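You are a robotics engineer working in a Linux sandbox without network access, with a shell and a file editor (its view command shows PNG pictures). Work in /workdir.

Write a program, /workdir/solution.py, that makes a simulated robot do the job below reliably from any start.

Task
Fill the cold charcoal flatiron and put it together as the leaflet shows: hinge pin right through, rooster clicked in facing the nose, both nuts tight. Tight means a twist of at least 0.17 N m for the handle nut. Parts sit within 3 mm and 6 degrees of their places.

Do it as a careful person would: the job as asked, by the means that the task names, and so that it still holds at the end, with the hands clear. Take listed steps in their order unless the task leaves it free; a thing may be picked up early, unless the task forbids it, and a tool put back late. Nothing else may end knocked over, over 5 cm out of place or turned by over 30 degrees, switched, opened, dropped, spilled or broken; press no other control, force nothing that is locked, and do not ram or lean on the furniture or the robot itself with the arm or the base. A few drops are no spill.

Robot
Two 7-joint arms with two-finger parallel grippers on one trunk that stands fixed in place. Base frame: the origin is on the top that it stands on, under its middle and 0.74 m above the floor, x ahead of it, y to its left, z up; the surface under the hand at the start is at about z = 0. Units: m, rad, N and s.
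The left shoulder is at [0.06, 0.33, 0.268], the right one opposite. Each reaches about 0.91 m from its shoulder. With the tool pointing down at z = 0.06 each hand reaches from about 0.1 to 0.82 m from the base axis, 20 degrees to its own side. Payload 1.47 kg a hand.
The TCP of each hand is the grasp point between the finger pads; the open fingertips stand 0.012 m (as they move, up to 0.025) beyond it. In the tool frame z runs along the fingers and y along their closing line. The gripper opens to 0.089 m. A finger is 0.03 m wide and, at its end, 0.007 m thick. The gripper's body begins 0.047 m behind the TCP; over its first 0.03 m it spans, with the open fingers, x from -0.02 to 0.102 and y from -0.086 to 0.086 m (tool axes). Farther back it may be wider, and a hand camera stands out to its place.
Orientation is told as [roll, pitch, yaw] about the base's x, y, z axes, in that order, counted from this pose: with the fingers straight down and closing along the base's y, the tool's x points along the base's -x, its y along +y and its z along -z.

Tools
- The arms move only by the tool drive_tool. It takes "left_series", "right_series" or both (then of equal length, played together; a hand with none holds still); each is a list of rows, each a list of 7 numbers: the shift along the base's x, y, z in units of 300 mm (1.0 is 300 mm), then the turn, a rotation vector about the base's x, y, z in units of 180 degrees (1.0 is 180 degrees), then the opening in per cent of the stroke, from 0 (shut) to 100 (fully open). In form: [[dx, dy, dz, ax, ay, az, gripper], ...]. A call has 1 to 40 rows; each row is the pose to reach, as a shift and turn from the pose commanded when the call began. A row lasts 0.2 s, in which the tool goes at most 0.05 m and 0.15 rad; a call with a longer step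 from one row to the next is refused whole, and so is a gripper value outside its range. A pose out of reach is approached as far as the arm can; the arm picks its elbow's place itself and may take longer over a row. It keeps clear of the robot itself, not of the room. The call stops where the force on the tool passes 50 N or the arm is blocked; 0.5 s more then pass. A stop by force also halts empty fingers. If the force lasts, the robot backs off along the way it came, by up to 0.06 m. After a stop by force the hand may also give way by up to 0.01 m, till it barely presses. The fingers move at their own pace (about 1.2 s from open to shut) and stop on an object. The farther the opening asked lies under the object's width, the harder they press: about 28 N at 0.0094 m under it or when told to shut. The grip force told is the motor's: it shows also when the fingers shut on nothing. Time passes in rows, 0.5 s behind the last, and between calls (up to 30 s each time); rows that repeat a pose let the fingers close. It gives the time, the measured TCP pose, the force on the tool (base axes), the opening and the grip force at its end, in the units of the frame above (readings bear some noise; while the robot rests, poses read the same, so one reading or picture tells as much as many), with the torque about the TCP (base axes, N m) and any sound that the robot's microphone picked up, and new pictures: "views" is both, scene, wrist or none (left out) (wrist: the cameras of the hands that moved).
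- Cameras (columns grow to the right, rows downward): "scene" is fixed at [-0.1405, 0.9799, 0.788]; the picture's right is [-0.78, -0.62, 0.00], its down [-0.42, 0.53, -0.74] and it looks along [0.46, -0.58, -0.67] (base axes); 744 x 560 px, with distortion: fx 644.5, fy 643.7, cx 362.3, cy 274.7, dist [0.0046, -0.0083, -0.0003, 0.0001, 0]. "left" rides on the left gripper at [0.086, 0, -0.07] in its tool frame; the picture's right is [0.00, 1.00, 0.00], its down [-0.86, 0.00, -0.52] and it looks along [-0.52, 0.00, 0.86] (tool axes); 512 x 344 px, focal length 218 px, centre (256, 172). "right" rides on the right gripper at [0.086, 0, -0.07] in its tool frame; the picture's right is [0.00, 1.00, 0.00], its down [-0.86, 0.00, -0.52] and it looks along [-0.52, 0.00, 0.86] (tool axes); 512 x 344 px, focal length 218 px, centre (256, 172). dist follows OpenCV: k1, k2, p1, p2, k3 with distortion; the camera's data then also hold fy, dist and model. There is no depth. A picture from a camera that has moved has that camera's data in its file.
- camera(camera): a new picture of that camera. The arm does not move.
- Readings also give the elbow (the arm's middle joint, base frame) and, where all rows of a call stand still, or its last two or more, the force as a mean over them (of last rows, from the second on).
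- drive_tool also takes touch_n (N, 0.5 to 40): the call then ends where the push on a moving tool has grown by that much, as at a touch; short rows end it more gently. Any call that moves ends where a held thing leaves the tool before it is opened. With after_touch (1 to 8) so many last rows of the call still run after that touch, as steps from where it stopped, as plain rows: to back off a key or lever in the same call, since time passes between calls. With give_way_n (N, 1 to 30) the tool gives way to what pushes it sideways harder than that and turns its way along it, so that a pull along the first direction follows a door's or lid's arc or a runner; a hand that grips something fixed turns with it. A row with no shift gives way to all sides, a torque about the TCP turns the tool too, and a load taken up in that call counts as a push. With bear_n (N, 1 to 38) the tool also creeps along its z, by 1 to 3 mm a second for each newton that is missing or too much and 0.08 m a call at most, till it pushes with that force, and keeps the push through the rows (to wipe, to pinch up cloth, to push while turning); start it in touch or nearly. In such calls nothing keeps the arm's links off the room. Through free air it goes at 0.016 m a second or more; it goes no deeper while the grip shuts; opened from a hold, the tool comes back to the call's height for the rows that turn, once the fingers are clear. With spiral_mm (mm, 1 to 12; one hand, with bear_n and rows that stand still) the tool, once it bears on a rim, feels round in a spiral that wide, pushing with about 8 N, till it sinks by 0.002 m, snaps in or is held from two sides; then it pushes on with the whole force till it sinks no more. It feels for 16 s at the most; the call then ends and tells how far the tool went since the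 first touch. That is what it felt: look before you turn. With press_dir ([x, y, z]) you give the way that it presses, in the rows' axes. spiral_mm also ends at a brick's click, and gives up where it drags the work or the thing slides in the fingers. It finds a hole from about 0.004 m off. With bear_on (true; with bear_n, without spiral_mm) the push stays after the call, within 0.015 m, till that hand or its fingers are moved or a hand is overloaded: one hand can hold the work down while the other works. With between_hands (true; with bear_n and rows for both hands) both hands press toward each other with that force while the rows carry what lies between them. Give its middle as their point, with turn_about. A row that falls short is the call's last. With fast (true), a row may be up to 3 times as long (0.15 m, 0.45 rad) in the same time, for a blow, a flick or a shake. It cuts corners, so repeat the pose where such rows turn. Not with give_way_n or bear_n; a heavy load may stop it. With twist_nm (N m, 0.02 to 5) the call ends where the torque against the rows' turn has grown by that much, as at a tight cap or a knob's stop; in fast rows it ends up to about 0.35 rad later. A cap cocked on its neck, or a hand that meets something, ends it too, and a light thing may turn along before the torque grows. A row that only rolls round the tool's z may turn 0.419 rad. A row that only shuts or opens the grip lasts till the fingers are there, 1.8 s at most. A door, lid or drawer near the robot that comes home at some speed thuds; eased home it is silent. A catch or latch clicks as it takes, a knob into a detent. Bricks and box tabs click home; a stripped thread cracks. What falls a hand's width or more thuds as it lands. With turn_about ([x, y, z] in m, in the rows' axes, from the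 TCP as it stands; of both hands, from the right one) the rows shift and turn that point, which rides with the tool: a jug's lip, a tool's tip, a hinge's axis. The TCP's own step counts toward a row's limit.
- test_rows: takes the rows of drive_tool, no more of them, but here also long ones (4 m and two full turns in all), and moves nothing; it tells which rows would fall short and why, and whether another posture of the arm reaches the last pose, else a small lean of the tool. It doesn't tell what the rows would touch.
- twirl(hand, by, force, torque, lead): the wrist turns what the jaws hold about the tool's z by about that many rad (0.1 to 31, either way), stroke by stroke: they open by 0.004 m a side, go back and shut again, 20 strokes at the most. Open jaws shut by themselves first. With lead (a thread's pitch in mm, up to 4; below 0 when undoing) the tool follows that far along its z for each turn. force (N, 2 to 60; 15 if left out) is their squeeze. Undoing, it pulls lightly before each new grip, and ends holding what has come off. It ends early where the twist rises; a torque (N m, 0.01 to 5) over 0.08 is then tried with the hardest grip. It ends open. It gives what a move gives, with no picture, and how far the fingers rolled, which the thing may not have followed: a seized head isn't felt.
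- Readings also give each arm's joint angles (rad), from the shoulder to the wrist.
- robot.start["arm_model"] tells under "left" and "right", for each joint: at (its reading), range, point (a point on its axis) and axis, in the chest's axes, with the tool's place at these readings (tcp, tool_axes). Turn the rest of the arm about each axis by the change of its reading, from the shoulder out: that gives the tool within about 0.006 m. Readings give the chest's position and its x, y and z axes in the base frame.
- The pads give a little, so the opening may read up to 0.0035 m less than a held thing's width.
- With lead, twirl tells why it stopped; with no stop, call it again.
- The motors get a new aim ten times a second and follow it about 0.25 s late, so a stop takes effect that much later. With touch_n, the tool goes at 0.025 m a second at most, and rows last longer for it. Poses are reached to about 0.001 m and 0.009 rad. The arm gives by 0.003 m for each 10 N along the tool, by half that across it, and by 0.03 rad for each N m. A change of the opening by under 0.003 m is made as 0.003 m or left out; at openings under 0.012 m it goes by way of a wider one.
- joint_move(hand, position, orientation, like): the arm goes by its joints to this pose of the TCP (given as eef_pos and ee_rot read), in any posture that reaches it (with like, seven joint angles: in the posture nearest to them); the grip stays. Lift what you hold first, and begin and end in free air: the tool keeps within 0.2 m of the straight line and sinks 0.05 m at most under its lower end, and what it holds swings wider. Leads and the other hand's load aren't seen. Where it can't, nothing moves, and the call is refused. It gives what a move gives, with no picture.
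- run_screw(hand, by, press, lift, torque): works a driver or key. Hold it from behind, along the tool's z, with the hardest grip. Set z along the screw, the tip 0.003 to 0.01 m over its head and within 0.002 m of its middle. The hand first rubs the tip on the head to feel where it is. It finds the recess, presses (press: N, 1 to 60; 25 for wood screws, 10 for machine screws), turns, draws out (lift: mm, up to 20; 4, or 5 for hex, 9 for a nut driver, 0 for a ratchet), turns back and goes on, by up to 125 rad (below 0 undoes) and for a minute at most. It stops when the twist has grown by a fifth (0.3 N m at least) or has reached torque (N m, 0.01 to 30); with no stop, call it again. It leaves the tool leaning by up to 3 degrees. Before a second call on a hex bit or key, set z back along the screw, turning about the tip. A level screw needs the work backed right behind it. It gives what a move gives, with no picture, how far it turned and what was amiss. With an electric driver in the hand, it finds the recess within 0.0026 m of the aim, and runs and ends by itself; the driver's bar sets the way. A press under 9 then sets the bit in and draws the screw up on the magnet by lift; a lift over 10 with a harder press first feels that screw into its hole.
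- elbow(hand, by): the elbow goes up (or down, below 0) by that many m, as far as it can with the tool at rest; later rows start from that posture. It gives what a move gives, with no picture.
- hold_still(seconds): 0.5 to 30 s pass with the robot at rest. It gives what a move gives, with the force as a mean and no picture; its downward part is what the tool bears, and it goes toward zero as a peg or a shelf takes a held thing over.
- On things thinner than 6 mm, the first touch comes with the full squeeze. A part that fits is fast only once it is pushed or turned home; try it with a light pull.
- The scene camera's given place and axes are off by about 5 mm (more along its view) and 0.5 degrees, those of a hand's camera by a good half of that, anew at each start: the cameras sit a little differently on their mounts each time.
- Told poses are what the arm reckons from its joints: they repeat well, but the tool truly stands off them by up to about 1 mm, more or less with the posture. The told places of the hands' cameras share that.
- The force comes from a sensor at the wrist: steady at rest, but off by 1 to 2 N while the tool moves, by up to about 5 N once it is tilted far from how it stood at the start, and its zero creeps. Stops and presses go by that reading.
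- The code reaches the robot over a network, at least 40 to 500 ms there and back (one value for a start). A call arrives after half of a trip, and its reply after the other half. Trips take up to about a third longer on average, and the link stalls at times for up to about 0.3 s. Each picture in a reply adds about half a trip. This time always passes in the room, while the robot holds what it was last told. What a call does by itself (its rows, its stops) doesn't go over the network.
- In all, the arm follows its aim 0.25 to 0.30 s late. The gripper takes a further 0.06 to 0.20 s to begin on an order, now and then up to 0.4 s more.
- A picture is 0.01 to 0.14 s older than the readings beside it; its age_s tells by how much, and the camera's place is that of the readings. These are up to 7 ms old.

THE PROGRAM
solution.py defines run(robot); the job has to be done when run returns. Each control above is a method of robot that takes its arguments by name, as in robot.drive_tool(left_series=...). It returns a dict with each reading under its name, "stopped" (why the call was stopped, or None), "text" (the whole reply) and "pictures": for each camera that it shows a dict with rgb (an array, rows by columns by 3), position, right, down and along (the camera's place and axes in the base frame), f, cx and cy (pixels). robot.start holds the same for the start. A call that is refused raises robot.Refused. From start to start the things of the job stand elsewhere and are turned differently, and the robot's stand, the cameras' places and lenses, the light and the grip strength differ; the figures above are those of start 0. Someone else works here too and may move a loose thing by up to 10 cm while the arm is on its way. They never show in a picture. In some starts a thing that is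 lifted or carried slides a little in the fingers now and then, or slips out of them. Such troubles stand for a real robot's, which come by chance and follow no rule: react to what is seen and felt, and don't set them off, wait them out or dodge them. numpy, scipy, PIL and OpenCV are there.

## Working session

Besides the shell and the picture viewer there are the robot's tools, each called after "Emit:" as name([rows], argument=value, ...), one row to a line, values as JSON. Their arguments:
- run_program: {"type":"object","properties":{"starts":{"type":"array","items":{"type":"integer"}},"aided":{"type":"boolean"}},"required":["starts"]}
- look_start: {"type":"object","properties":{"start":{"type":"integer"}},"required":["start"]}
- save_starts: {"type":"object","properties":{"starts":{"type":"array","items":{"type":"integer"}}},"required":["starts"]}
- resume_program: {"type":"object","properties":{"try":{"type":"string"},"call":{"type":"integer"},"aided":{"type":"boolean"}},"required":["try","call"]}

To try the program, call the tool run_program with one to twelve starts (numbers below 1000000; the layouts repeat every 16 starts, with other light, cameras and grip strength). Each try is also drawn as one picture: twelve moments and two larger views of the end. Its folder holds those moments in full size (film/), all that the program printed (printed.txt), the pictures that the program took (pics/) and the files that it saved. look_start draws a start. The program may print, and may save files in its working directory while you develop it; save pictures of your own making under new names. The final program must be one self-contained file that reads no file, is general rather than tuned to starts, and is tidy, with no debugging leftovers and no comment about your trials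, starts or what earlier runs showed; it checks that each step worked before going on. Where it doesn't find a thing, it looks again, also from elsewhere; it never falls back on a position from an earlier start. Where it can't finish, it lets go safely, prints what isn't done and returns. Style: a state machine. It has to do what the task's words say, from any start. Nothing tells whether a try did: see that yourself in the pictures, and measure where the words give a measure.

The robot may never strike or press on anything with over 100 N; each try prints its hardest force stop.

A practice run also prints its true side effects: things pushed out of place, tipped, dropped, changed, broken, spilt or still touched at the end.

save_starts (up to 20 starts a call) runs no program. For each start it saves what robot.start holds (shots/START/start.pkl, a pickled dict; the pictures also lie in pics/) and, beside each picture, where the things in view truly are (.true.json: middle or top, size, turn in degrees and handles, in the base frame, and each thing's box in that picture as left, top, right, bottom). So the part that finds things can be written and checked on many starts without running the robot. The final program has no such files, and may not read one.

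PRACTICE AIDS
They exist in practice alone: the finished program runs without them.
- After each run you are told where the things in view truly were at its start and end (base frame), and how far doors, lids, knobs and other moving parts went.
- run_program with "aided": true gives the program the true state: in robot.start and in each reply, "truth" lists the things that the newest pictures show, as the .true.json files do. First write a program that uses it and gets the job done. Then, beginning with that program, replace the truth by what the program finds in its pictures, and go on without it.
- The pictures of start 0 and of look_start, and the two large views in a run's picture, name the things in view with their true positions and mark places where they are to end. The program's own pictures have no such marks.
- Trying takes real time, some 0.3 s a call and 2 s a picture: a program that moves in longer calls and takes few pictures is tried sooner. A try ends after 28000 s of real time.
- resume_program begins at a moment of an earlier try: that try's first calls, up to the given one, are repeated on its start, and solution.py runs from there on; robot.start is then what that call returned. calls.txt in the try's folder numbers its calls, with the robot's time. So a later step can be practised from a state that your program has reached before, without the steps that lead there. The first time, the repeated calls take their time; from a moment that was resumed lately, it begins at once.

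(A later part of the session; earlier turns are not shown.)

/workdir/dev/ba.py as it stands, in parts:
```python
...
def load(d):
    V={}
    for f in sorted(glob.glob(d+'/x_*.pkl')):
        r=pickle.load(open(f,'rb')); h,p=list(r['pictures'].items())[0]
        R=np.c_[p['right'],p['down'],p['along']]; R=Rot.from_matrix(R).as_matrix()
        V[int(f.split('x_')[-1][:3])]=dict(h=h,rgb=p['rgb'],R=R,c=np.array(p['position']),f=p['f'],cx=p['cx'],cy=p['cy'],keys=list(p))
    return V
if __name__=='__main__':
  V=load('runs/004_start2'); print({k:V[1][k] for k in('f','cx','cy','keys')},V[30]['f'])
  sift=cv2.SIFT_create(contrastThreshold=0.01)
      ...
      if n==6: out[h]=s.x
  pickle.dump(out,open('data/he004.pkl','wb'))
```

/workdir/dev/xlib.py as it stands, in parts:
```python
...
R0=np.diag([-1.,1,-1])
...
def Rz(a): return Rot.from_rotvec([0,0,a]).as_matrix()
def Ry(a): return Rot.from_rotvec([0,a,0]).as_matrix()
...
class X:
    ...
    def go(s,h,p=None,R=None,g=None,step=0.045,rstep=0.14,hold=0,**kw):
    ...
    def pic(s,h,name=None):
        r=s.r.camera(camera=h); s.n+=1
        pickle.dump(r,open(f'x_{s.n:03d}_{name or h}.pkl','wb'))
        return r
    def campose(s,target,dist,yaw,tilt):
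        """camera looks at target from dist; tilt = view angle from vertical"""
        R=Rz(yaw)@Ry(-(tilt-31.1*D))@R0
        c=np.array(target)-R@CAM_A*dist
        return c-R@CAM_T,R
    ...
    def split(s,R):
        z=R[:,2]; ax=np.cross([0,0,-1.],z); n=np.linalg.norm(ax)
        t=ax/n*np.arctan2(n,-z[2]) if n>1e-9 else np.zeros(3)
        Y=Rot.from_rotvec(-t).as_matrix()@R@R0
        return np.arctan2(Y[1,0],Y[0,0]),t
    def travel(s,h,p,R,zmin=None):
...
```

View /tmp/a.png

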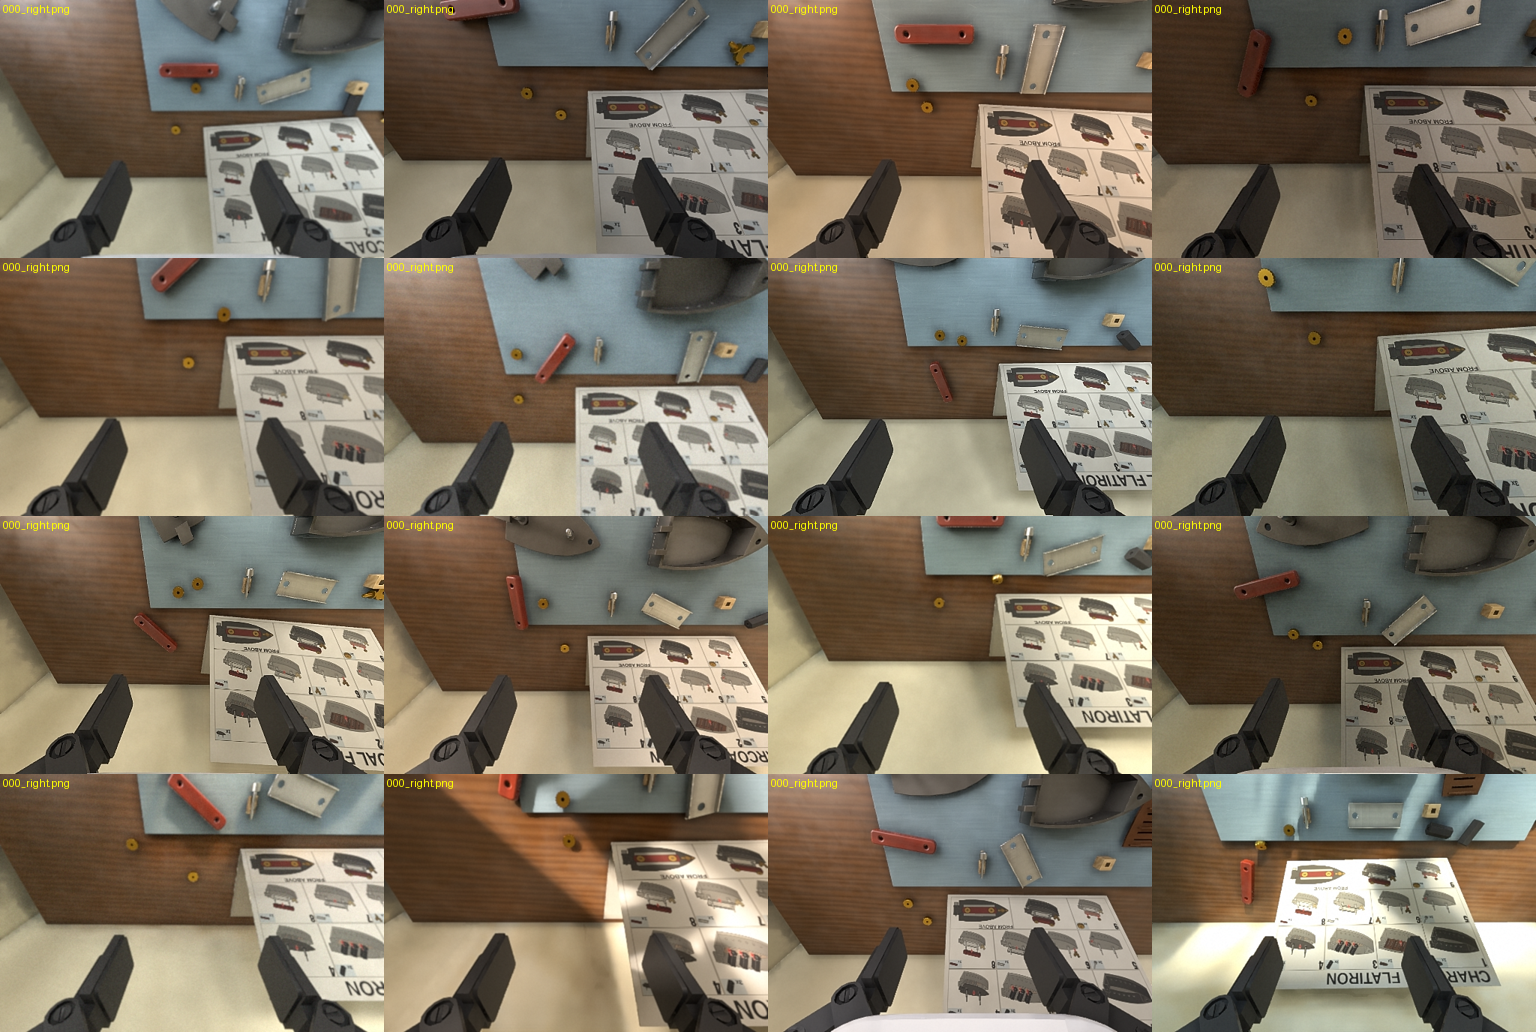

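```bash
cd /workdir; cat > dev/rect.py <<'EOF'
import pickle,numpy as np,cv2,sys
sys.path.insert(0,'dev')
from ba import load,Rot
def loadc():
    V=load('runs/004_start2'); he=pickle.load(open('data/he004.pkl','rb'))
    for v in V.values():
        x=he[v['h']]; v['c']=v['c']+v['R']@x[:3]; v['R']=v['R']@Rot.from_rotvec(x[3:6]).as_matrix()
    return V
def rect(v,o,ex,ey,xr,yr,s=5,g=0.7,step=10):
    xs=np.arange(xr[0],xr[1],1/s); ys=np.arange(yr[1],yr[0],-1/s)
    P=np.array(o)+(xs[None,:,None]*np.array(ex)+ys[:,None,None]*np.array(ey))/1000
    Q=(P-v['c'])@v['R']; u=(Q[...,0]/Q[...,2]*v['f']+v['cx']-.5).astype('f'); w=(Q[...,1]/Q[...,2]*v['f']+v['cy']-.5).astype('f')
    im=cv2.remap(v['rgb'],u,w,cv2.INTER_CUBIC); im=(255*(im/255)**g).astype('uint8')
    for x in range(int(np.ceil(xr[0]/step))*step,xr[1],step):
        for y in range(int(np.ceil(yr[0]/step))*step,yr[1],step):
            cv2.drawMarker(im,(int((x-xr[0])*s),int((yr[1]-y)*s)),(0,255,0),cv2.MARKER_CROSS,5)
            cv2.putText(im,str(y),(0,int((yr[1]-y)*s)+4),0,.35,(255,255,0))
        cv2.putText(im,str(x),(int((x-xr[0])*s)-8,10),0,.35,(255,255,0))
    return im
def save(rows,f='/tmp/a.png'):
    R=[]
    for r in rows:
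        h=max(i.shape[0] for i in r); R.append(np.hstack([np.pad(i,((0,h-i.shape[0]),(0,4),(0,0))) for i in r]))
    w=max(i.shape[1] for i in R); cv2.imwrite(f,np.vstack([np.pad(i,((0,4),(0,w-i.shape[1]),(0,0))) for i in R])[...,::-1])
if __name__=='__main__':
    V=loadc(); c=lambda a:np.array([np.cos(a*np.pi/180),np.sin(a*np.pi/180),0]); Z=np.array([0,0,1.])
    gx=c(36)*np.cos(.07)+Z*np.sin(.07)
    save([[rect(V[21],[.292,.299,.073],c(-90),c(0),(-115,115),(-55,55),4),rect(V[32],[.292+.02,.299,.009],c(-90),Z,(65,115),(40,90),8)],
      [rect(V[1],[.218,.058,.014],c(69),c(159),(-115,115),(-55,55),4),rect(V[43],[.452,.516,.02],c(151),c(241),(-30,30),(-35,35),6)],
      [rect(V[9],[.218,.058,.009],c(69),Z,(-75,115),(-5,110),4),rect(V[36],[.199,.522,.017],gx,c(126),(-85,85),(-50,50),4.4)]])
EOF
python3 dev/rect.py
```

```text
(no output)
```

View /tmp/a.png

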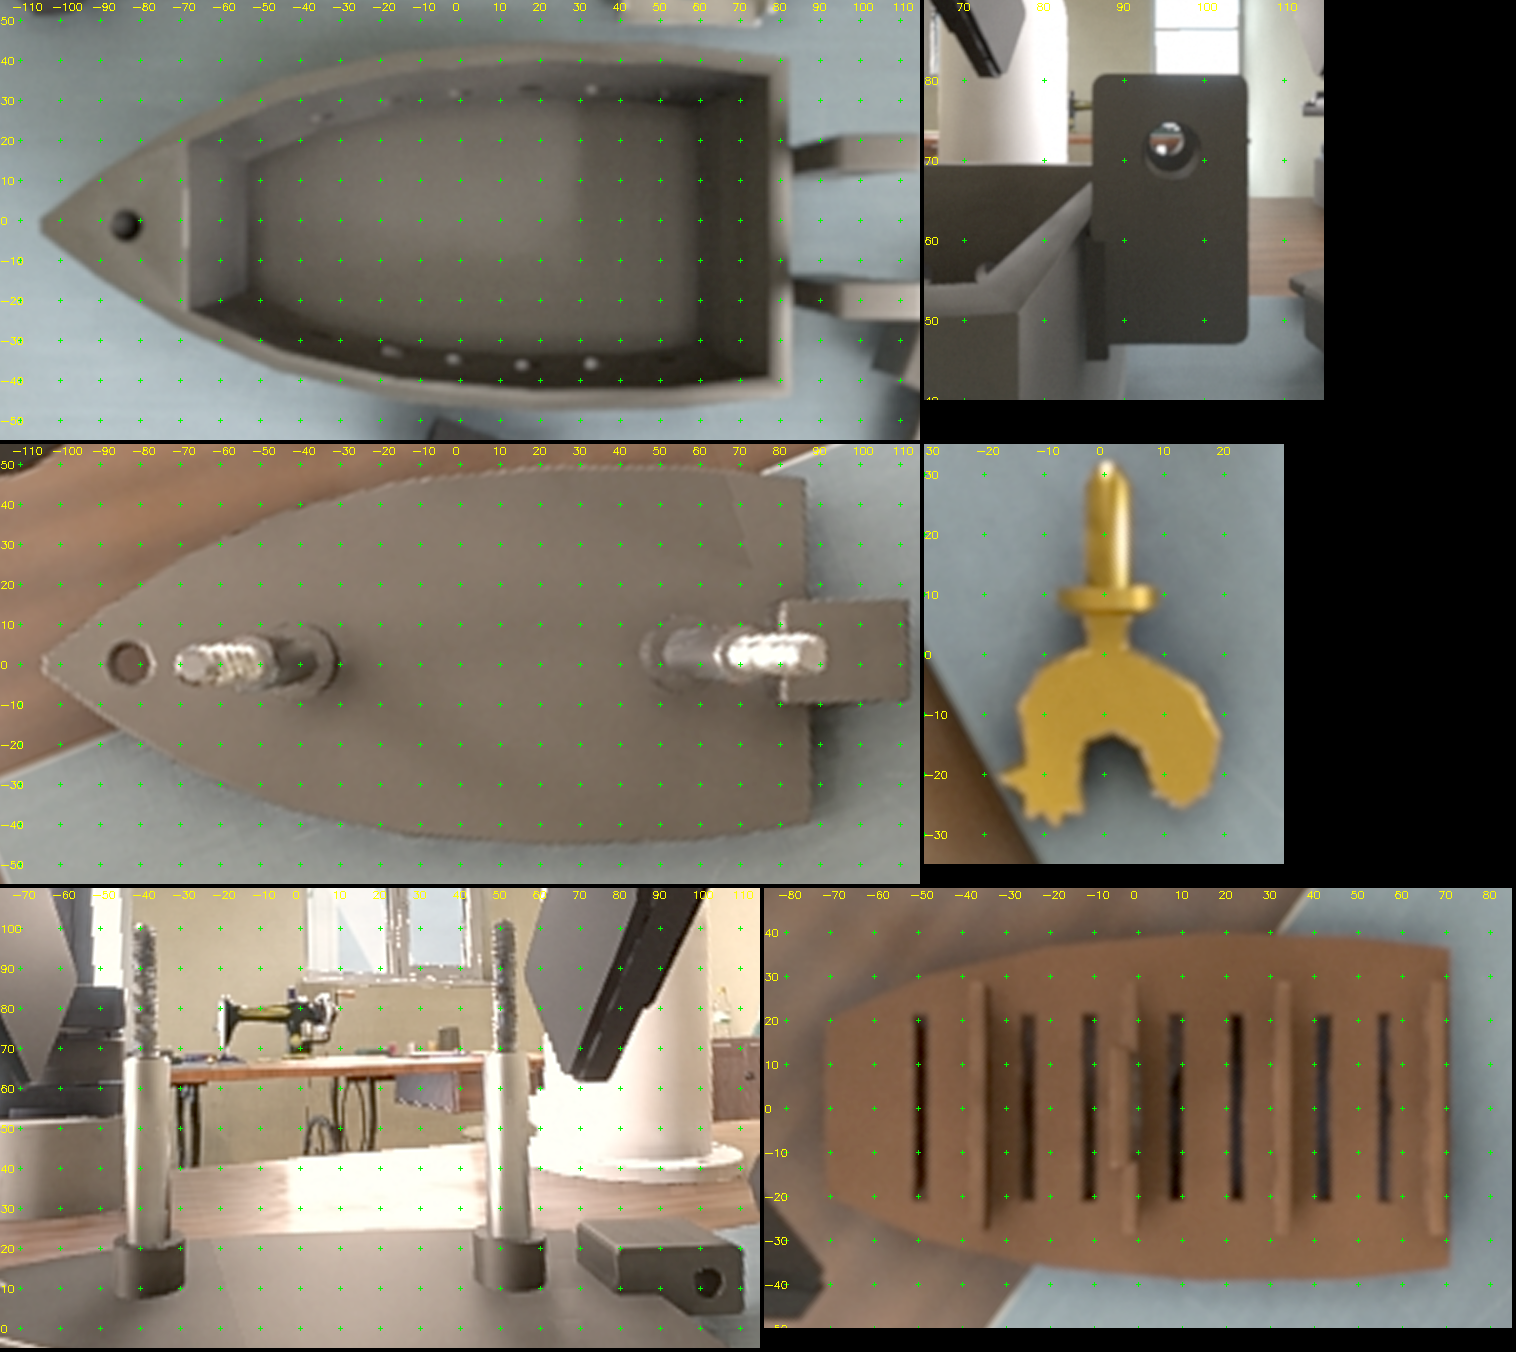

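```bash
mkdir -p /workdir/src; cd /workdir; cat > src/00_head.py <<'EOF'
"""Fill a cold charcoal flatiron and put it together as its leaflet shows."""
import cv2
import numpy as np
from scipy.spatial import ConvexHull, cKDTree
from scipy.spatial.transform import Rotation

MM = 0.001
DEG = np.pi / 180
EX, EY, EZ = np.eye(3)
HANDS = ("left", "right")


# --------------------------------------------------------------------------
# Rigid poses (4 x 4 matrices)
# --------------------------------------------------------------------------

def unit(v):
    v = np.asarray(v, float)
    return v / np.maximum(np.linalg.norm(v, axis=-1, keepdims=True), 1e-12)


def norm(v):
    return float(np.linalg.norm(v))


def wrap(angle):
    return (angle + np.pi) % (2 * np.pi) - np.pi


def rotation(vector):
    return cv2.Rodrigues(np.array(vector, float))[0]


def rotvec(matrix):
    return Rotation.from_matrix(matrix[:3, :3]).as_rotvec()


def pose(position=(0, 0, 0), matrix=np.eye(3)):
    T = np.eye(4)
    T[:3, :3], T[:3, 3] = matrix[:3, :3], position
    return T


def shift(x=0.0, y=0.0, z=0.0):
    return pose((x, y, z))


def turn(axis, angle):
    return pose(matrix=rotation(np.asarray(axis) * angle))


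def inverse(T):
    return pose(-T[:3, 3] @ T[:3, :3], T[:3, :3].T)


def apply(T, points):
    return np.asarray(points) @ T[:3, :3].T + T[:3, 3]


def heading(T):
    return np.arctan2(T[1, 0], T[0, 0])


def gap(A, B):
    """Shift and rotation vector (outer axes) that lead from pose A to pose B."""
    return np.r_[B[:3, 3] - A[:3, 3], rotvec(B[:3, :3] @ A[:3, :3].T)]


def nudge(T, step):
    """The pose T after a shift and a turn about its own origin (see gap)."""
    return pose(T[:3, 3] + step[:3], rotation(step[3:]) @ T[:3, :3])
EOF
cat > src/10_shape.py <<'EOF'


# --------------------------------------------------------------------------
# Shapes of the parts (sizes in mm)
# --------------------------------------------------------------------------

def ring(outline, level, axis=2):
    """A flat outline placed at a level along one axis."""
    return np.roll(np.c_[outline, np.full(len(outline), level)], axis + 1, axis=1) * MM


def circle(radius, centre=(0, 0), corners=20):
    angles = np.arange(corners) * 2 * np.pi / corners
    return np.c_[np.cos(angles), np.sin(angles)] * radius + centre


def oblong(x0, x1, y0, y1):
    return np.array([(x0, y0), (x1, y0), (x1, y1), (x0, y1)], float)


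def mirrored(xs, half_widths):
    side = np.c_[xs, half_widths]
    return np.r_[side * (1, -1), side[::-1]]


class Shape:
    """Convex solids, which hide and obstruct, and the edges that a camera sees."""

    def __init__(self, spacing=2.5):
        self.spacing = spacing * MM
        self.solids, self.lines = [], []

    def solid(self, *rings):
        self.solids.append(np.vstack(rings))

    def edges(self, starts, ends, left, right, outline_only=False, weight=1.0):
        """Straight edges between faces with the normals left and right."""
        n = len(starts)
        self.lines.append(np.c_[starts, ends, np.broadcast_to(left, (n, 3)),
                                np.broadcast_to(right, (n, 3)),
                                np.broadcast_to(outline_only, n), np.full(n, weight)])

    def loft(self, low, high, rims=(1, 1), weight=1.0, solid=True):
        """A body between two counter-clockwise rings; rims weighs the rings' edges."""
        up = unit(np.cross(low, np.roll(low, -1, 0)).sum(0))
        sides = unit(np.cross(np.roll(low + high, -1, 0) - low - high, high - low))
        before = np.roll(sides, 1, 0)
        self.edges(low, high, before, sides, (before * sides).sum(1) > 0.8, weight)
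        for points, normal, share in zip((low, high), (-up, up), rims):
            if share:
                self.edges(points, np.roll(points, -1, 0), normal, sides, weight=weight * share)
        if solid:
            self.solid(low, high)

    def prism(self, outline, low, high, axis=2, **options):
        self.loft(ring(outline, low, axis), ring(outline, high, axis), **options)

    def cone(self, radii, levels, centre=(0, 0), axis=2, **options):
        self.loft(*(ring(circle(r, centre), z, axis) for r, z in zip(radii, levels)), **options)

    def opening(self, outline, level, axis=2, facing=1, weight=1.0):
        """The rim of a hole in a face."""
        points, normal = ring(outline, level, axis), np.eye(3)[axis] * facing
        self.edges(points, np.roll(points, -1, 0), normal, normal, weight=weight)

    def done(self):
        lines = np.vstack(self.lines)
        spans = lines[:, 3:6] - lines[:, :3]
        lengths = np.linalg.norm(spans, axis=1)
        counts = np.maximum(1, np.round(lengths / self.spacing)).astype(int)
        index = np.repeat(np.arange(len(lines)), counts)
        along = np.concatenate([(np.arange(n) + 0.5) / n for n in counts])
        self.points = lines[index, :3] + spans[index] * along[:, None]
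        self.tangents = unit(spans)[index]
        self.left, self.right = lines[index, 6:9], lines[index, 9:12]
        self.outline_only = lines[index, 12] > 0
        self.weights = (lines[:, 13] * lengths / counts / self.spacing)[index]
        faces = [np.unique(ConvexHull(s).equations.round(6), axis=0) for s in self.solids]
        self.planes = np.vstack(faces).astype(np.float32)
        self.first_planes = np.cumsum([0] + [len(f) for f in faces[:-1]])
        self.corners = np.vstack(self.solids)
        self.low, self.high = self.corners.min(0), self.corners.max(0)
        self.middle, self.radius = (self.low + self.high) / 2, norm(self.high - self.low) / 2
        return self

    def hides(self, eye, points):
        """Which points are hidden from the eye (both in the shape's frame)."""
        rays, to_middle = points - eye, self.middle - eye
        share = np.clip(rays @ to_middle / (rays * rays).sum(1), 0, 1)
        hidden = np.linalg.norm(rays * share[:, None] - to_middle, axis=1) < self.radius
        if hidden.any():
            height = (self.planes[:, :3] @ eye + self.planes[:, 3] + 0.2 * MM).astype(np.float32)
            rate = self.planes[:, :3] @ rays[hidden].T.astype(np.float32) + np.float32(1e-12)
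            crossing = -height[:, None] / rate
            enter = np.maximum.reduceat(np.where(rate < 0, crossing, 0), self.first_planes)
            leave = np.minimum.reduceat(np.where(rate > 0, crossing, 1), self.first_planes)
            hidden[hidden] = (enter < leave).any(0)
        return hidden

    def distance(self, points):
        """A lower bound on each point's distance; below zero inside."""
        heights = self.planes[:, :3] @ points.T.astype(np.float32) + self.planes[:, 3:]
        return np.maximum.reduceat(heights, self.first_planes).min(0)
EOF
cat > dev/dims.py <<'EOF'
import sys,pickle,json,os; sys.path.insert(0,'dev')
exec(open('src/00_head.py').read()); exec(open('src/10_shape.py').read())
from ba import load
from rect import save
HX=[-88,-70,-45,-15,20,55]
P0=dict(
 body=dict(nose=-105,w0=13,w1=25,w2=37,w3=45,w4=47,w5=45.5,wr=43,rear=85,rim=61,wall=4,front=-70,floor=10,back=81,e0=86,e1=105.5,ey0=13,ey1=20,ez0=47,ez1=81,hx=96,hz=71.5,hr=3.7,nx=-85,nr=4),
 lid=dict(nose=-105,w0=13,w1=25,w2=37,w3=45,w4=47,w5=45.5,wr=43,rear=85,z0=4,z1=8,p0=-38,p1=52,br=8.5,bz=20,pr=5.2,pz=68,sr=2.8,sz=101,l0=74,l1=105,lw=12,lz0=7,lz1=22,hx=96,hz=14.5,hr=3.7,nx=-84,nr=5),
 grate=dict(x0=-72,g0=20,g1=30,g2=37,g3=39.5,g4=38.5,g5=36,x1=72,z0=6,z1=9,r0=-35,r1=-1,r2=33,r3=67,rt=1.5,rw=28,rz=15,tw=11,tz=36,s0=-49,s1=-25,s2=-11,s3=9,s4=23,s5=43,s6=57,sw=21,st=1.5),
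 handle=dict(l=66,w=14,c=5,h=22,hx=45,hr=5,b=2),
 shield=dict(l=61,w0=19,w1=25,h=11,hx=45,hr=6.2,t=1.5),
 pin=dict(hr=7.5,h0=-30,h1=-18,r=3,t0=25,t1=30,tr=1.2),
 nut=dict(r=12.2,h=14,hr=3.3),
 briq=dict(r=14,l=27,hr=3.5),
 block=dict(w=13,h=24,i=4.5),
 board=dict(l=375,w=140),
 rooster=dict(t=4,cr=8.5,c0=0,c1=4,sr=3.7,s0=-17,s1=-22,tr=1.5),
)
ROO=[(-3.5,4),(3.5,4),(3.5,10),(9,12),(16,17),(19,25),(17.5,33),(13,37),(8,34.5),(6,27),(1,24),(-3.5,26),(-4.5,33),(-4,37.5),(-7,37),(-8.5,40),(-10.5,37),(-13.5,38.5),(-13.5,34),(-18,31.5),(-13.5,29.5),(-15,20),(-10,13),(-3.5,10)]
for i,(a,b) in enumerate(ROO): P0['rooster'][f'u{i}']=a; P0['rooster'][f'v{i}']=b
def build(k,d):
    p=type('p',(),d); s=Shape(2.0 if k!='board' else 6)
    if k in('body','lid'):
        xs=[p.nose]+HX+[p.rear]; ws=[.8]+[d[f'w{i}'] for i in range(6)]+[p.wr]
    if k=='body':
        s.prism(mirrored(xs,ws),0,p.rim,solid=False,rims=(.3,1))
        xi=[p.front]+HX[2:]+[p.back]; wo=np.interp(xi,xs,ws); wi=wo-p.wall*np.array([1.12,1.06,1.01,1,1,1])
        s.opening(mirrored(xi,wi),p.rim); s.opening(mirrored(xi,wi),p.floor,weight=.3)
        sol=lambda o,a=0,b=p.rim:s.solid(ring(o,a),ring(o,b))
        for i in range(5):
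            for g in(1,-1): sol(np.array([(xi[i],g*wi[i]),(xi[i+1],g*wi[i+1]),(xi[i+1],g*wo[i+1]),(xi[i],g*wo[i])]))
        sol(mirrored(xs[:3],ws[:3])); sol(oblong(p.back,p.rear,-p.wr,p.wr)); sol(mirrored(xs,ws),0,p.floor)
        for y0,y1 in((p.ey0,p.ey1),(-p.ey1,-p.ey0)):
            s.prism(oblong(p.e0,p.e1,y0,y1),p.ez0,p.ez1)
            s.opening(circle(p.hr,(p.hz,p.hx)),y1,1,1); s.opening(circle(p.hr,(p.hz,p.hx)),y0,1,-1)
        s.opening(circle(p.nr,(p.nx,0)),p.rim)
    if k=='lid':
        s.prism(mirrored(xs,ws),p.z0,p.z1)
        for x in(p.p0,p.p1):
            s.prism(circle(p.br,(x,0)),p.z1,p.bz); s.prism(circle(p.pr,(x,0)),p.bz,p.pz); s.prism(circle(p.sr,(x,0)),p.pz,p.sz,rims=(0,1))
        s.prism(np.array([(p.z1,p.l0),(p.lz1,p.l0),(p.lz1,p.l1),(p.lz0,p.l1),(p.lz0,p.rear+1)]),-p.lw,p.lw,1)
        s.opening(circle(p.hr,(p.hz,p.hx)),p.lw,1,1); s.opening(circle(p.hr,(p.hz,p.hx)),-p.lw,1,-1)
        s.opening(circle(p.nr,(p.nx,0)),p.z1)
    if k=='grate':
        s.prism(mirrored([p.x0,-50,-20,15,48,p.x1],[d[f'g{i}'] for i in range(6)]),p.z0,p.z1)
        for i in range(4): x=d[f'r{i}']; s.prism(oblong(x-p.rt,x+p.rt,-p.rw,p.rw),p.z1,p.rz,weight=.5)
        s.prism(oblong(p.r1-p.rt,p.r1+p.rt,-p.tw,p.tw),p.rz,p.tz,rims=(0,1))
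        for i in range(7): x=d[f's{i}']; s.opening(oblong(x-p.st,x+p.st,-p.sw,p.sw),p.z1)
    if k=='handle':
        o=lambda b:mirrored([-p.l+b,-p.l+p.c,p.l-p.c,p.l-b],[p.w-p.c,p.w-b,p.w-b,p.w-p.c])
        s.prism(o(0),p.b,p.h-p.b)
        for x in(-p.hx,p.hx): s.opening(circle(p.hr,(x,0)),p.h)
    if k=='shield':
        s.prism(oblong(-p.l,p.l,-p.w0,p.w0),0,p.t,rims=(0,1))
        s.loft(ring(oblong(-p.l,p.l,p.w0-1,p.w0),0),ring(oblong(-p.l,p.l,p.w1-1,p.w1),p.h),rims=(0,1))
        s.loft(ring(oblong(-p.l,p.l,-p.w0,1-p.w0),0),ring(oblong(-p.l,p.l,-p.w1,1-p.w1),p.h),rims=(0,1))
        for x in(-p.hx,p.hx): s.opening(circle(p.hr,(x,0)),p.t)
    if k=='pin':
        s.prism(circle(p.hr),p.h0,p.h1,0); s.prism(circle(p.r),p.h1,p.t0,0,rims=(0,0)); s.cone((p.r,p.tr),(p.t0,p.t1),axis=0,rims=(0,1))
    if k=='nut':
        s.prism(circle(p.r),0,p.h); s.opening(circle(p.hr),p.h)
    if k=='briq':
        s.prism(circle(p.r,corners=6),-p.l,p.l,0); s.opening(circle(p.hr),p.l,0,1); s.opening(circle(p.hr),-p.l,0,-1)
    if k=='block':
        s.prism(oblong(-p.w,p.w,-p.w,p.w),0,p.h); s.opening(oblong(-p.i,p.i,-p.i,p.i),p.h)
    if k=='board':
        s.prism(oblong(-p.l,p.l,-p.w,p.w),-9,0,rims=(0,1))
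    if k=='rooster':
        o=np.array([(d[f'v{i}'],d[f'u{i}']) for i in range(len(ROO))])[::-1]
        s.prism(o,-p.t,p.t,1,solid=False)
        o=o[::-1]
        for I in([0,1,2,23],[2,3,4,9,10,21,22,23],[4,5,6,7,8,9],[10,11,12,14,16,18,20,21]): s.solid(ring(o[I],-p.t,1),ring(o[I],p.t,1))
        s.prism(circle(p.cr),p.c0,p.c1); s.prism(circle(p.sr),p.s0,p.c0,rims=(0,0)); s.cone((p.tr,p.sr),(p.s1,p.s0),rims=(1,0))
    return s
Tz=lambda x,y,z,a:pose((x,y,z),rotation(EZ*a*DEG))
def fitall(V,OBJ,he,PD,ranges,fixed=()):
  M3=np.array([[.33,.34,.33],[1,-1,0],[.5,.5,-1]],'f')
  for v in V.values():
    v['im']=cv2.GaussianBlur(v['rgb'].astype('f')@M3.T,(0,0),.6); v.setdefault('dx',np.zeros(6))
  idx={};n=0
  def add(key,m):
    nonlocal n; idx[key]=np.arange(n,n+m); n+=m
  for k in PD: add(k,len(PD[k]))
  for i in range(len(OBJ)): add(('o',i),6)
  for h in he: add(h,6)
  for i in V: add(('v',i),6)
  T0=[o['T'].copy() for o in OBJ]
  def cam(v):
    x=he[v['h']]+v['dx']; return v['c']+v['R']@x[:3], v['R']@rotation(x[3:])
  for L in ranges:
    S={};dP={}
    for k,d in PD.items():
        s=S[k]=build(k,d).done(); ln=np.vstack(s.lines); cnt=np.maximum(1,np.round(np.linalg.norm(ln[:,3:6]-ln[:,:3],axis=1)/s.spacing)).astype(int)
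        ix=np.repeat(np.arange(len(ln)),cnt); al=np.concatenate([(np.arange(m)+.5)/m for m in cnt])[:,None]
        J=[]
        for q in d:
            l2=(np.vstack(build(k,{**d,q:d[q]+.01}).lines)-ln)/.01; J.append(l2[ix,:3]*(1-al)+l2[ix,3:6]*al)
        dP[k]=np.stack(J,-1)
    H=np.zeros((n,n)); b=np.zeros(n); allr=[]
    for vi,v in V.items():
        c,R=cam(v); v['draw']=[]
        for oi,o in enumerate(OBJ):
            if 'views' in o and vi not in o['views']: continue
            s=S[o['k']]; T=o['T']; e=apply(inverse(T),c); r=e-s.points
            a=(r*s.left).sum(1)>0; bb=(r*s.right).sum(1)>0
            W=apply(T,s.points); Q=(W-c)@R; z=np.maximum(Q[:,2],1e-4); uv=Q[:,:2]/z[:,None]*v['f']+[255.5,171.5]
            ok=np.where(s.outline_only,a!=bb,a|bb)&(z>.03)&(np.linalg.norm(Q,axis=1)<.33)&(abs(uv-[255.5,171.5])<[248,164]).all(1)
            ok&=~((uv[:,1]>205)&(abs(uv[:,0]-257)>72)&(abs(uv[:,0]-257)<125+(uv[:,1]-205)*.9))
            I=np.nonzero(ok)[0]
            for o2 in OBJ:
                if len(I) and ('views' not in o2 or vi in o2['views']): Ti=inverse(o2['T']); I=I[~S[o2['k']].hides(apply(Ti,c),apply(Ti,W[I]))]
            if len(I)<5: continue
            Q=Q[I];uv=uv[I];W=W[I]; t=s.tangents[I]@T[:3,:3].T@R; t=t[:,:2]-Q[:,:2]/Q[:,2:]*t[:,2:]; fs=np.minimum(1,np.linalg.norm(t,axis=1)); nn=unit(t)[:,::-1]*[1,-1]
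            ss=np.arange(-L-1,L+1.01,.5); m=(uv[:,None]+nn[:,None]*ss[None,:,None]).astype('f')
            pr=cv2.remap(v['im'],m[...,0],m[...,1],cv2.INTER_CUBIC,borderMode=cv2.BORDER_REPLICATE); g=np.linalg.norm(pr[:,2:]-pr[:,:-2],axis=2)
            pk=(g[:,1:-1]>=g[:,:-2])&(g[:,1:-1]>g[:,2:]); sc=pk*np.sqrt(g[:,1:-1])*np.exp(-.5*(ss[2:-2]/(.6*L))**2); j=sc.argmax(1)+1; ar=np.arange(len(j))
            g0,g1,g2=g[ar,j-1],g[ar,j],g[ar,j+1]; d=ss[j+1]+.5*np.clip(.5*(g0-g2)/np.minimum(g0-2*g1+g2,-1e-6),-.5,.5)
            w=(sc.max(1)>0)*g1**2/(g1**2+25)*s.weights[I]*fs/(1+(d/(.25*L))**2)*.3
            Jq=np.c_[nn,-(nn*Q[:,:2]).sum(1)/Q[:,2]]*v['f']/Q[:,2:]; Jw=Jq@R.T
            Jc=np.c_[-Jq,-np.cross(Q,Jq)]
            J=np.c_[np.einsum('ni,nik->nk',Jw@T[:3,:3],dP[o['k']][I]),Jw,np.cross(W-T[:3,3],Jw),Jc,Jc]
            ii=np.r_[idx[o['k']],idx['o',oi],idx[v['h']],idx['v',vi]]
            H[np.ix_(ii,ii)]+=J.T@(J*w[:,None]); b[ii]+=J.T@(w*d); allr.append(d[g1>8]); v['draw'].append(uv)
    def prior(ii,sig,cur): H[ii,ii]+=1/sig**2; b[ii]-=cur/sig**2
    for k in PD: prior(idx[k],np.array([.01 if (k,q) in fixed else 1. if k=='rooster' else 3. for q in PD[k]]),np.array([PD[k][q]-P0[k][q] for q in PD[k]]))
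    for i,o in enumerate(OBJ): prior(idx['o',i],np.array([.0004,.0004,.00005,.0003,.0003,.006] if not o.get('free') else [.002]*3+[.05]*3),gap(T0[i],o['T']))
    for h in he: prior(idx[h],np.array([.003]*3+[.02]*3),he[h])
    for i,v in V.items(): prior(idx['v',i],np.array([.0004]*3+[.0015]*3),v['dx'])
    x=np.linalg.solve(H,b)*1.3; sd=np.sqrt(np.diag(np.linalg.inv(H)))
    for k in PD:
        for q,dx in zip(PD[k],x[idx[k]]): PD[k][q]+=dx
    for i,o in enumerate(OBJ): o['T']=nudge(o['T'],x[idx['o',i]])
    for h in he: he[h]=he[h]+x[idx[h]]
    for i,v in V.items(): v['dx']=v['dx']+x[idx['v',i]]
  print('res',np.median(abs(np.concatenate(allr))))
  for k in PD: print(k,' '.join(f'{q}={PD[k][q]:.1f}'+('?' if s>.8 else '') for q,s in zip(PD[k],sd[idx[k]])))
  for o in OBJ: print(o['k'],(o['T'][:3,3]*1000).round(1),round(heading(o['T'])/DEG,2),o['T'][2,:3].round(3))
  for h in he: print(h,(he[h]*1000).round(2),(np.std([v['dx'] for v in V.values() if v['h']==h],0)*1000).round(2))
  for v in V.values(): v['c'],v['R']=cam(v)
def show(v,box=(96,10,416,330),s=1.6):
    im=cv2.resize((255*(v['rgb']/255)**.7).astype('uint8')[box[1]:box[3],box[0]:box[2]],None,fx=s,fy=s,interpolation=cv2.INTER_CUBIC)
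    for uv in v['draw']:
        q=np.round((uv-box[:2]+.5)*s-.5).astype(int); q=q[(q>=0).all(1)&(q<im.shape[1::-1]).all(1)]; im[q[:,1],q[:,0]]=(0,255,0)
    return im
if __name__=='__main__':
  V=load('runs/004_start2'); he=pickle.load(open('data/he004.pkl','rb'))
  OBJ=[dict(k='body',T=Tz(.292,.2995,.009,-90)),dict(k='lid',T=Tz(.218,.058,.009,69)),dict(k='grate',T=Tz(.199,.522,.023,36)@turn(EY,-4*DEG)@shift(z=-.018),free=1),
   dict(k='handle',T=Tz(.377,.025,.009,-90)),dict(k='shield',T=Tz(.423,.218,.009,179)),dict(k='pin',T=Tz(.422,.145,.026,0),free=1),dict(k='nut',T=Tz(.465,-.026,.009,0)),dict(k='nut',T=Tz(.516,-.004,0,0)),
   dict(k='briq',T=Tz(.31,.577,.021,-86)),dict(k='briq',T=Tz(.208,.285,.021,69)),dict(k='block',T=Tz(.422,.425,.009,0),free=1),dict(k='board',T=Tz(.342,.3,.009,-90)),
   dict(k='rooster',T=Tz(.452,.516,.017,151)@turn(EX,98*DEG)@shift(0.0005,0,-.009),free=1)]
  PD={k:dict(d) for k,d in P0.items()}
  fitall(V,OBJ,he,PD,[8,8,8,6,6,6,4,4,4,3,3,3,2,2,2,2],fixed=[('rooster','c0'),('block','h'),('pin','h0'),('grate','x1'),('grate','tz')])
  pickle.dump((V,OBJ,PD),open('data/fit004.pkl','wb'))
  save([[show(V[i]) for i in r] for r in([21,32,9],[2,42,51],[46,11,29])])
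EOF
time python3 dev/dims.py
```

```text
res 0.29544468224048615
body nose=-106.0 w0=14.9 w1=26.0 w2=36.8 w3=43.9 w4=46.9 w5=46.4 wr=42.9 rear=84.3 rim=62.0 wall=5.2 front=-67.9 floor=12.4 back=79.5 e0=85.4 e1=105.2 ey0=12.9 ey1=20.6 ez0=46.6 ez1=80.8 hx=95.6 hz=70.9 hr=3.7 nx=-83.2 nr=4.0
lid nose=-105.6 w0=14.3 w1=25.5 w2=36.7 w3=43.8 w4=46.8 w5=46.3 wr=42.8 rear=84.4 z0=5.7 z1=10.9 p0=-39.8 p1=52.2 br=8.8 bz=23.0 pr=5.3 pz=69.1 sr=2.2 sz=103.1 l0=74.4 l1=104.3 lw=12.0 lz0=6.3 lz1=22.5 hx=96.0 hz=14.0 hr=3.6 nx=-83.0 nr=5.1
grate x0=-71.9 g0=19.9 g1=30.1 g2=37.0 g3=39.9 g4=39.4 g5=36.6 x1=72.0 z0=6.4 z1=10.3 r0=-33.5 r1=0.5 r2=34.5 r3=68.3 rt=-0.0 rw=27.7 rz=16.1 tw=11.7 tz=36.0 s0=-48.4 s1=-23.5 s2=-9.4 s3=10.6 s4=24.5 s5=44.5 s6=55.5 sw=21.0? st=-0.0
handle l=65.4 w=13.9 c=5.4 h=21.7 hx=45.9 hr=4.5 b=2.3
shield l=61.2 w0=22.5 w1=25.7 h=10.8 hx=46.1 hr=6.2 t=2.0
pin hr=8.0 h0=-30.0 h1=-17.1 r=2.2 t0=25.0? t1=28.8 tr=1.6
nut r=12.0 h=13.8 hr=3.2
briq r=13.5 l=26.4 hr=3.0
block w=10.7 h=24.0 i=8.9
board l=374.0 w=139.6
rooster t=3.2 cr=8.7 c0=-0.0 c1=3.1 sr=3.7 s0=-16.9 s1=-20.9 tr=1.0 u0=-3.6 v0=3.5 u1=3.7 v1=3.5 u2=3.6 v2=9.9 u3=8.8? v3=12.4 u4=15.5 v4=17.1 u5=19.0 v5=24.9 u6=17.9 v6=33.6 u7=12.9 v7=37.4 u8=8.1 v8=34.6 u9=5.9 v9=27.1 u10=1.0 v10=24.1 u11=-3.7 v11=25.9 u12=-4.7 v12=33.0? u13=-4.1 v13=38.1 u14=-6.7 v14=37.8 u15=-8.9 v15=40.9 u16=-10.7 v16=37.4 u17=-13.7 v17=38.9 u18=-13.8 v18=34.5 u19=-18.2 v19=31.9 u20=-13.3 v20=29.3 u21=-14.7 v21=19.8 u22=-10.5 v22=12.8 u23=-3.0 v23=9.9
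body [291.  299.5   9. ] -89.97 [0. 0. 1.]
lid [217.3  58.2   9. ] 69.23 [-0. -0.  1.]
grate [198.9 522.1   4.5] 36.11 [ 0.076 -0.004  0.997]
handle [376.4  25.8   9. ] -89.96 [-0. -0.  1.]
shield [421.9 218.    9. ] 179.11 [0. 0. 1.]
pin [421.6 145.4  26.9] 0.37 [ 0.031 -0.002  1.   ]
nut [464.4 -25.5   9. ] 0.01 [ 0. -0.  1.]
nut [515.5  -3.2  -0. ] 0.0 [ 0. -0.  1.]
briq [309.  576.6  21. ] -85.72 [-0. -0.  1.]
briq [207.3 285.   21. ] 69.1 [-0.  0.  1.]
block [418.3 422.    9.8] -3.29 [-0.05  -0.067  0.996]
board [340.8 300.    9. ] -89.94 [-0.  0.  1.]
rooster [446.2 506.6  18.6] 151.22 [-0.026  0.991 -0.132]
left [-0.58 -1.77  2.37 -0.39 -1.62 -2.34] [0.33 0.2  0.19 0.46 0.66 0.41]
right [-1.22 -1.53 -0.68 -5.02  1.77 -4.92] [0.19 0.23 0.2  0.67 0.53 0.35]
real	0m14.914s
user	0m24.541s
sys	0m0.658s
```

View /tmp/a.png

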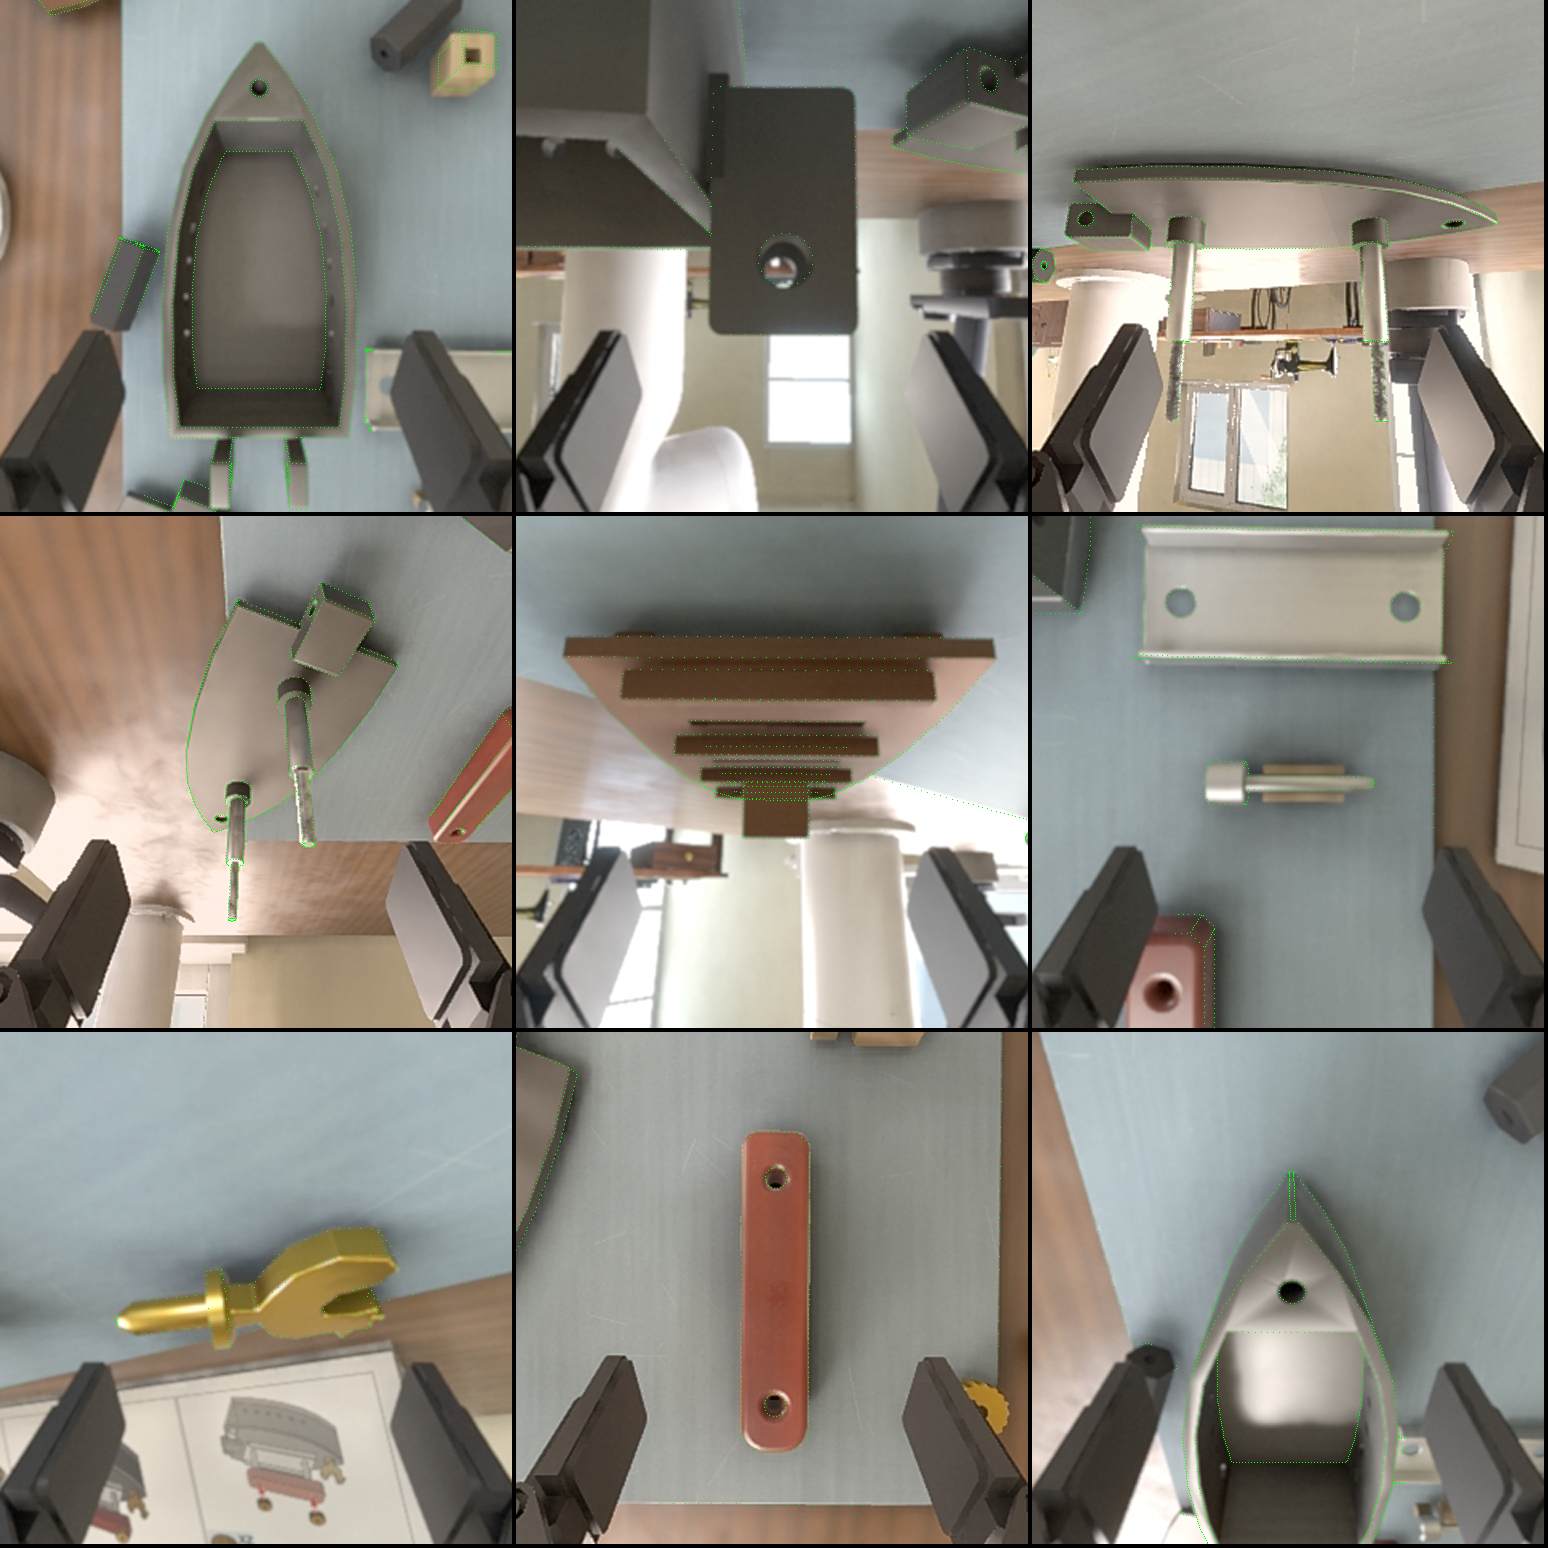

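```bash
cd /workdir; cat >> dev/xlib.py <<'EOF'
    def st(s,h,tag=''):
        L=s.last; t=L['text'].split('\n')
        ex=[l for l in t if not l.startswith(('time','left_','right_','chest','left joints','right joints'))]
        print(tag,L[h+'_eef_pos'],'F',L[h+'_force'],'M',L[h+'_ft_torque'],'w',L[h+'_grip_width'],L[h+'_grip_force'],ex)
    def tr(s,*names):
        r=s.r.camera(camera='scene')
        for t in r.get('truth',[]):
            if any(n in t['name'] for n in names): print('    ',t['name'],t['centre'],t['yaw'],t['tilt'])
    def goT(s,h,T,**k): return s.go(h,T[:3,3],T[:3,:3],**k)
    def trT(s,h,T,z=None):
        assert s.travel(h,T[:3,3],T[:3,:3],z)
    def grip(s,h,w): s.go(h,g=min(100,w/0.00089))
def pose(p=(0,0,0),R=np.eye(3)):
    T=np.eye(4);T[:3,:3]=R;T[:3,3]=p;return T
def sh(x=0,y=0,z=0): return pose((x,y,z))
def Tz(x,y,z,a): return pose((x,y,z),Rz(a*D))
def tipl(w): return 0.055*np.sqrt(1-((w/2-.009)/.055)**2)-0.03
def G(x,y,z,yaw,w,R=np.eye(3)): return pose((x/1e3,y/1e3,z/1e3),R@Rz(yaw*D)@R0)@sh(z=-tipl(w/1e3))
EOF
cat > dev/e3.py <<'EOF'
def run(robot):
    x=X(robot)
    B=Tz(.291,.2995,.009,-90)
    p,R=x.campose([.33,.2,.25],.2,-270*D,90*D); x.travel('right',p,R)
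    for yaw in(-90,-180):
        x.travel('left',[.33,.2,.2],Rz(yaw*D)@R0)
        for w in((.089,.054,0) if yaw==-90 else (0,)):
            x.grip('left',w); x.pic('right','grip'); x.st('left')
    p,R=x.campose([.33,.2,.2],.085,-270*D,90*D); x.travel('right',p-[0,.11,0],R)
    x.travel('right',[.35,-.2,.25],Rz(-1)@R0)
    h='left'
    for z in(58,50,42,34,26):
        x.trT(h,B@G(20,0,z,0,0),0.15 if z==58 else None)
        x.goT(h,B@G(20,20,z,0,0))
        x.goT(h,B@G(20,40,z,0,0),step=0.0005,touch_n=2.5); x.st(h,f'probe {z}')
    x.goT(h,B@G(20,0,z,0,0)); x.tr('body')
    GR=pose((.1989,.5221,.0045),Rz(36.1*D)@Ry(-.076))
    g=G(.5,0,15,90,4)
    x.trT(h,sh(z=.05)@GR@g,.15); x.grip(h,.025); x.goT(h,GR@g,step=.02); x.st(h,'at'); x.grip(h,0); x.st(h,'gripped')
    x.goT(h,sh(z=.08)@GR@g,hold=3); x.st(h,'lifted'); x.pic(h,'grate')
    T=B@sh(.0057,0,.012)@g
    x.trT(h,sh(z=.07)@T,.16); x.pic(h,'grate');x.tr('grate')
    x.goT(h,sh(z=-.002)@T,step=.004,touch_n=5); x.st(h,'down'); x.grip(h,.02); x.goT(h,sh(z=.08)@T); x.pic(h,'grate'); x.tr('grate','body')
    BR=Tz(.309,.5766,.021,-85.7); g=G(0,0,-1,90,54)
    x.trT(h,sh(z=.05)@BR@g,.15); x.grip(h,.075); x.goT(h,BR@g,step=.02); x.grip(h,0); x.st(h,'gripped')
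    T=B@Tz(-.0108,0,.034,90)@g
    x.trT(h,sh(z=.06)@T,.15); x.pic(h,'briq')
    x.goT(h,sh(z=-.002)@T,step=.004,touch_n=4); x.st(h,'down'); x.grip(h,.0575); x.st(h,'open'); x.pic(h,'briq'); x.goT(h,sh(z=.08)@T,step=.01); x.pic(h,'briq'); x.tr('briq','grate','body')
EOF
cat dev/xlib.py dev/e3.py > solution.py
```

```text
(no output)
```

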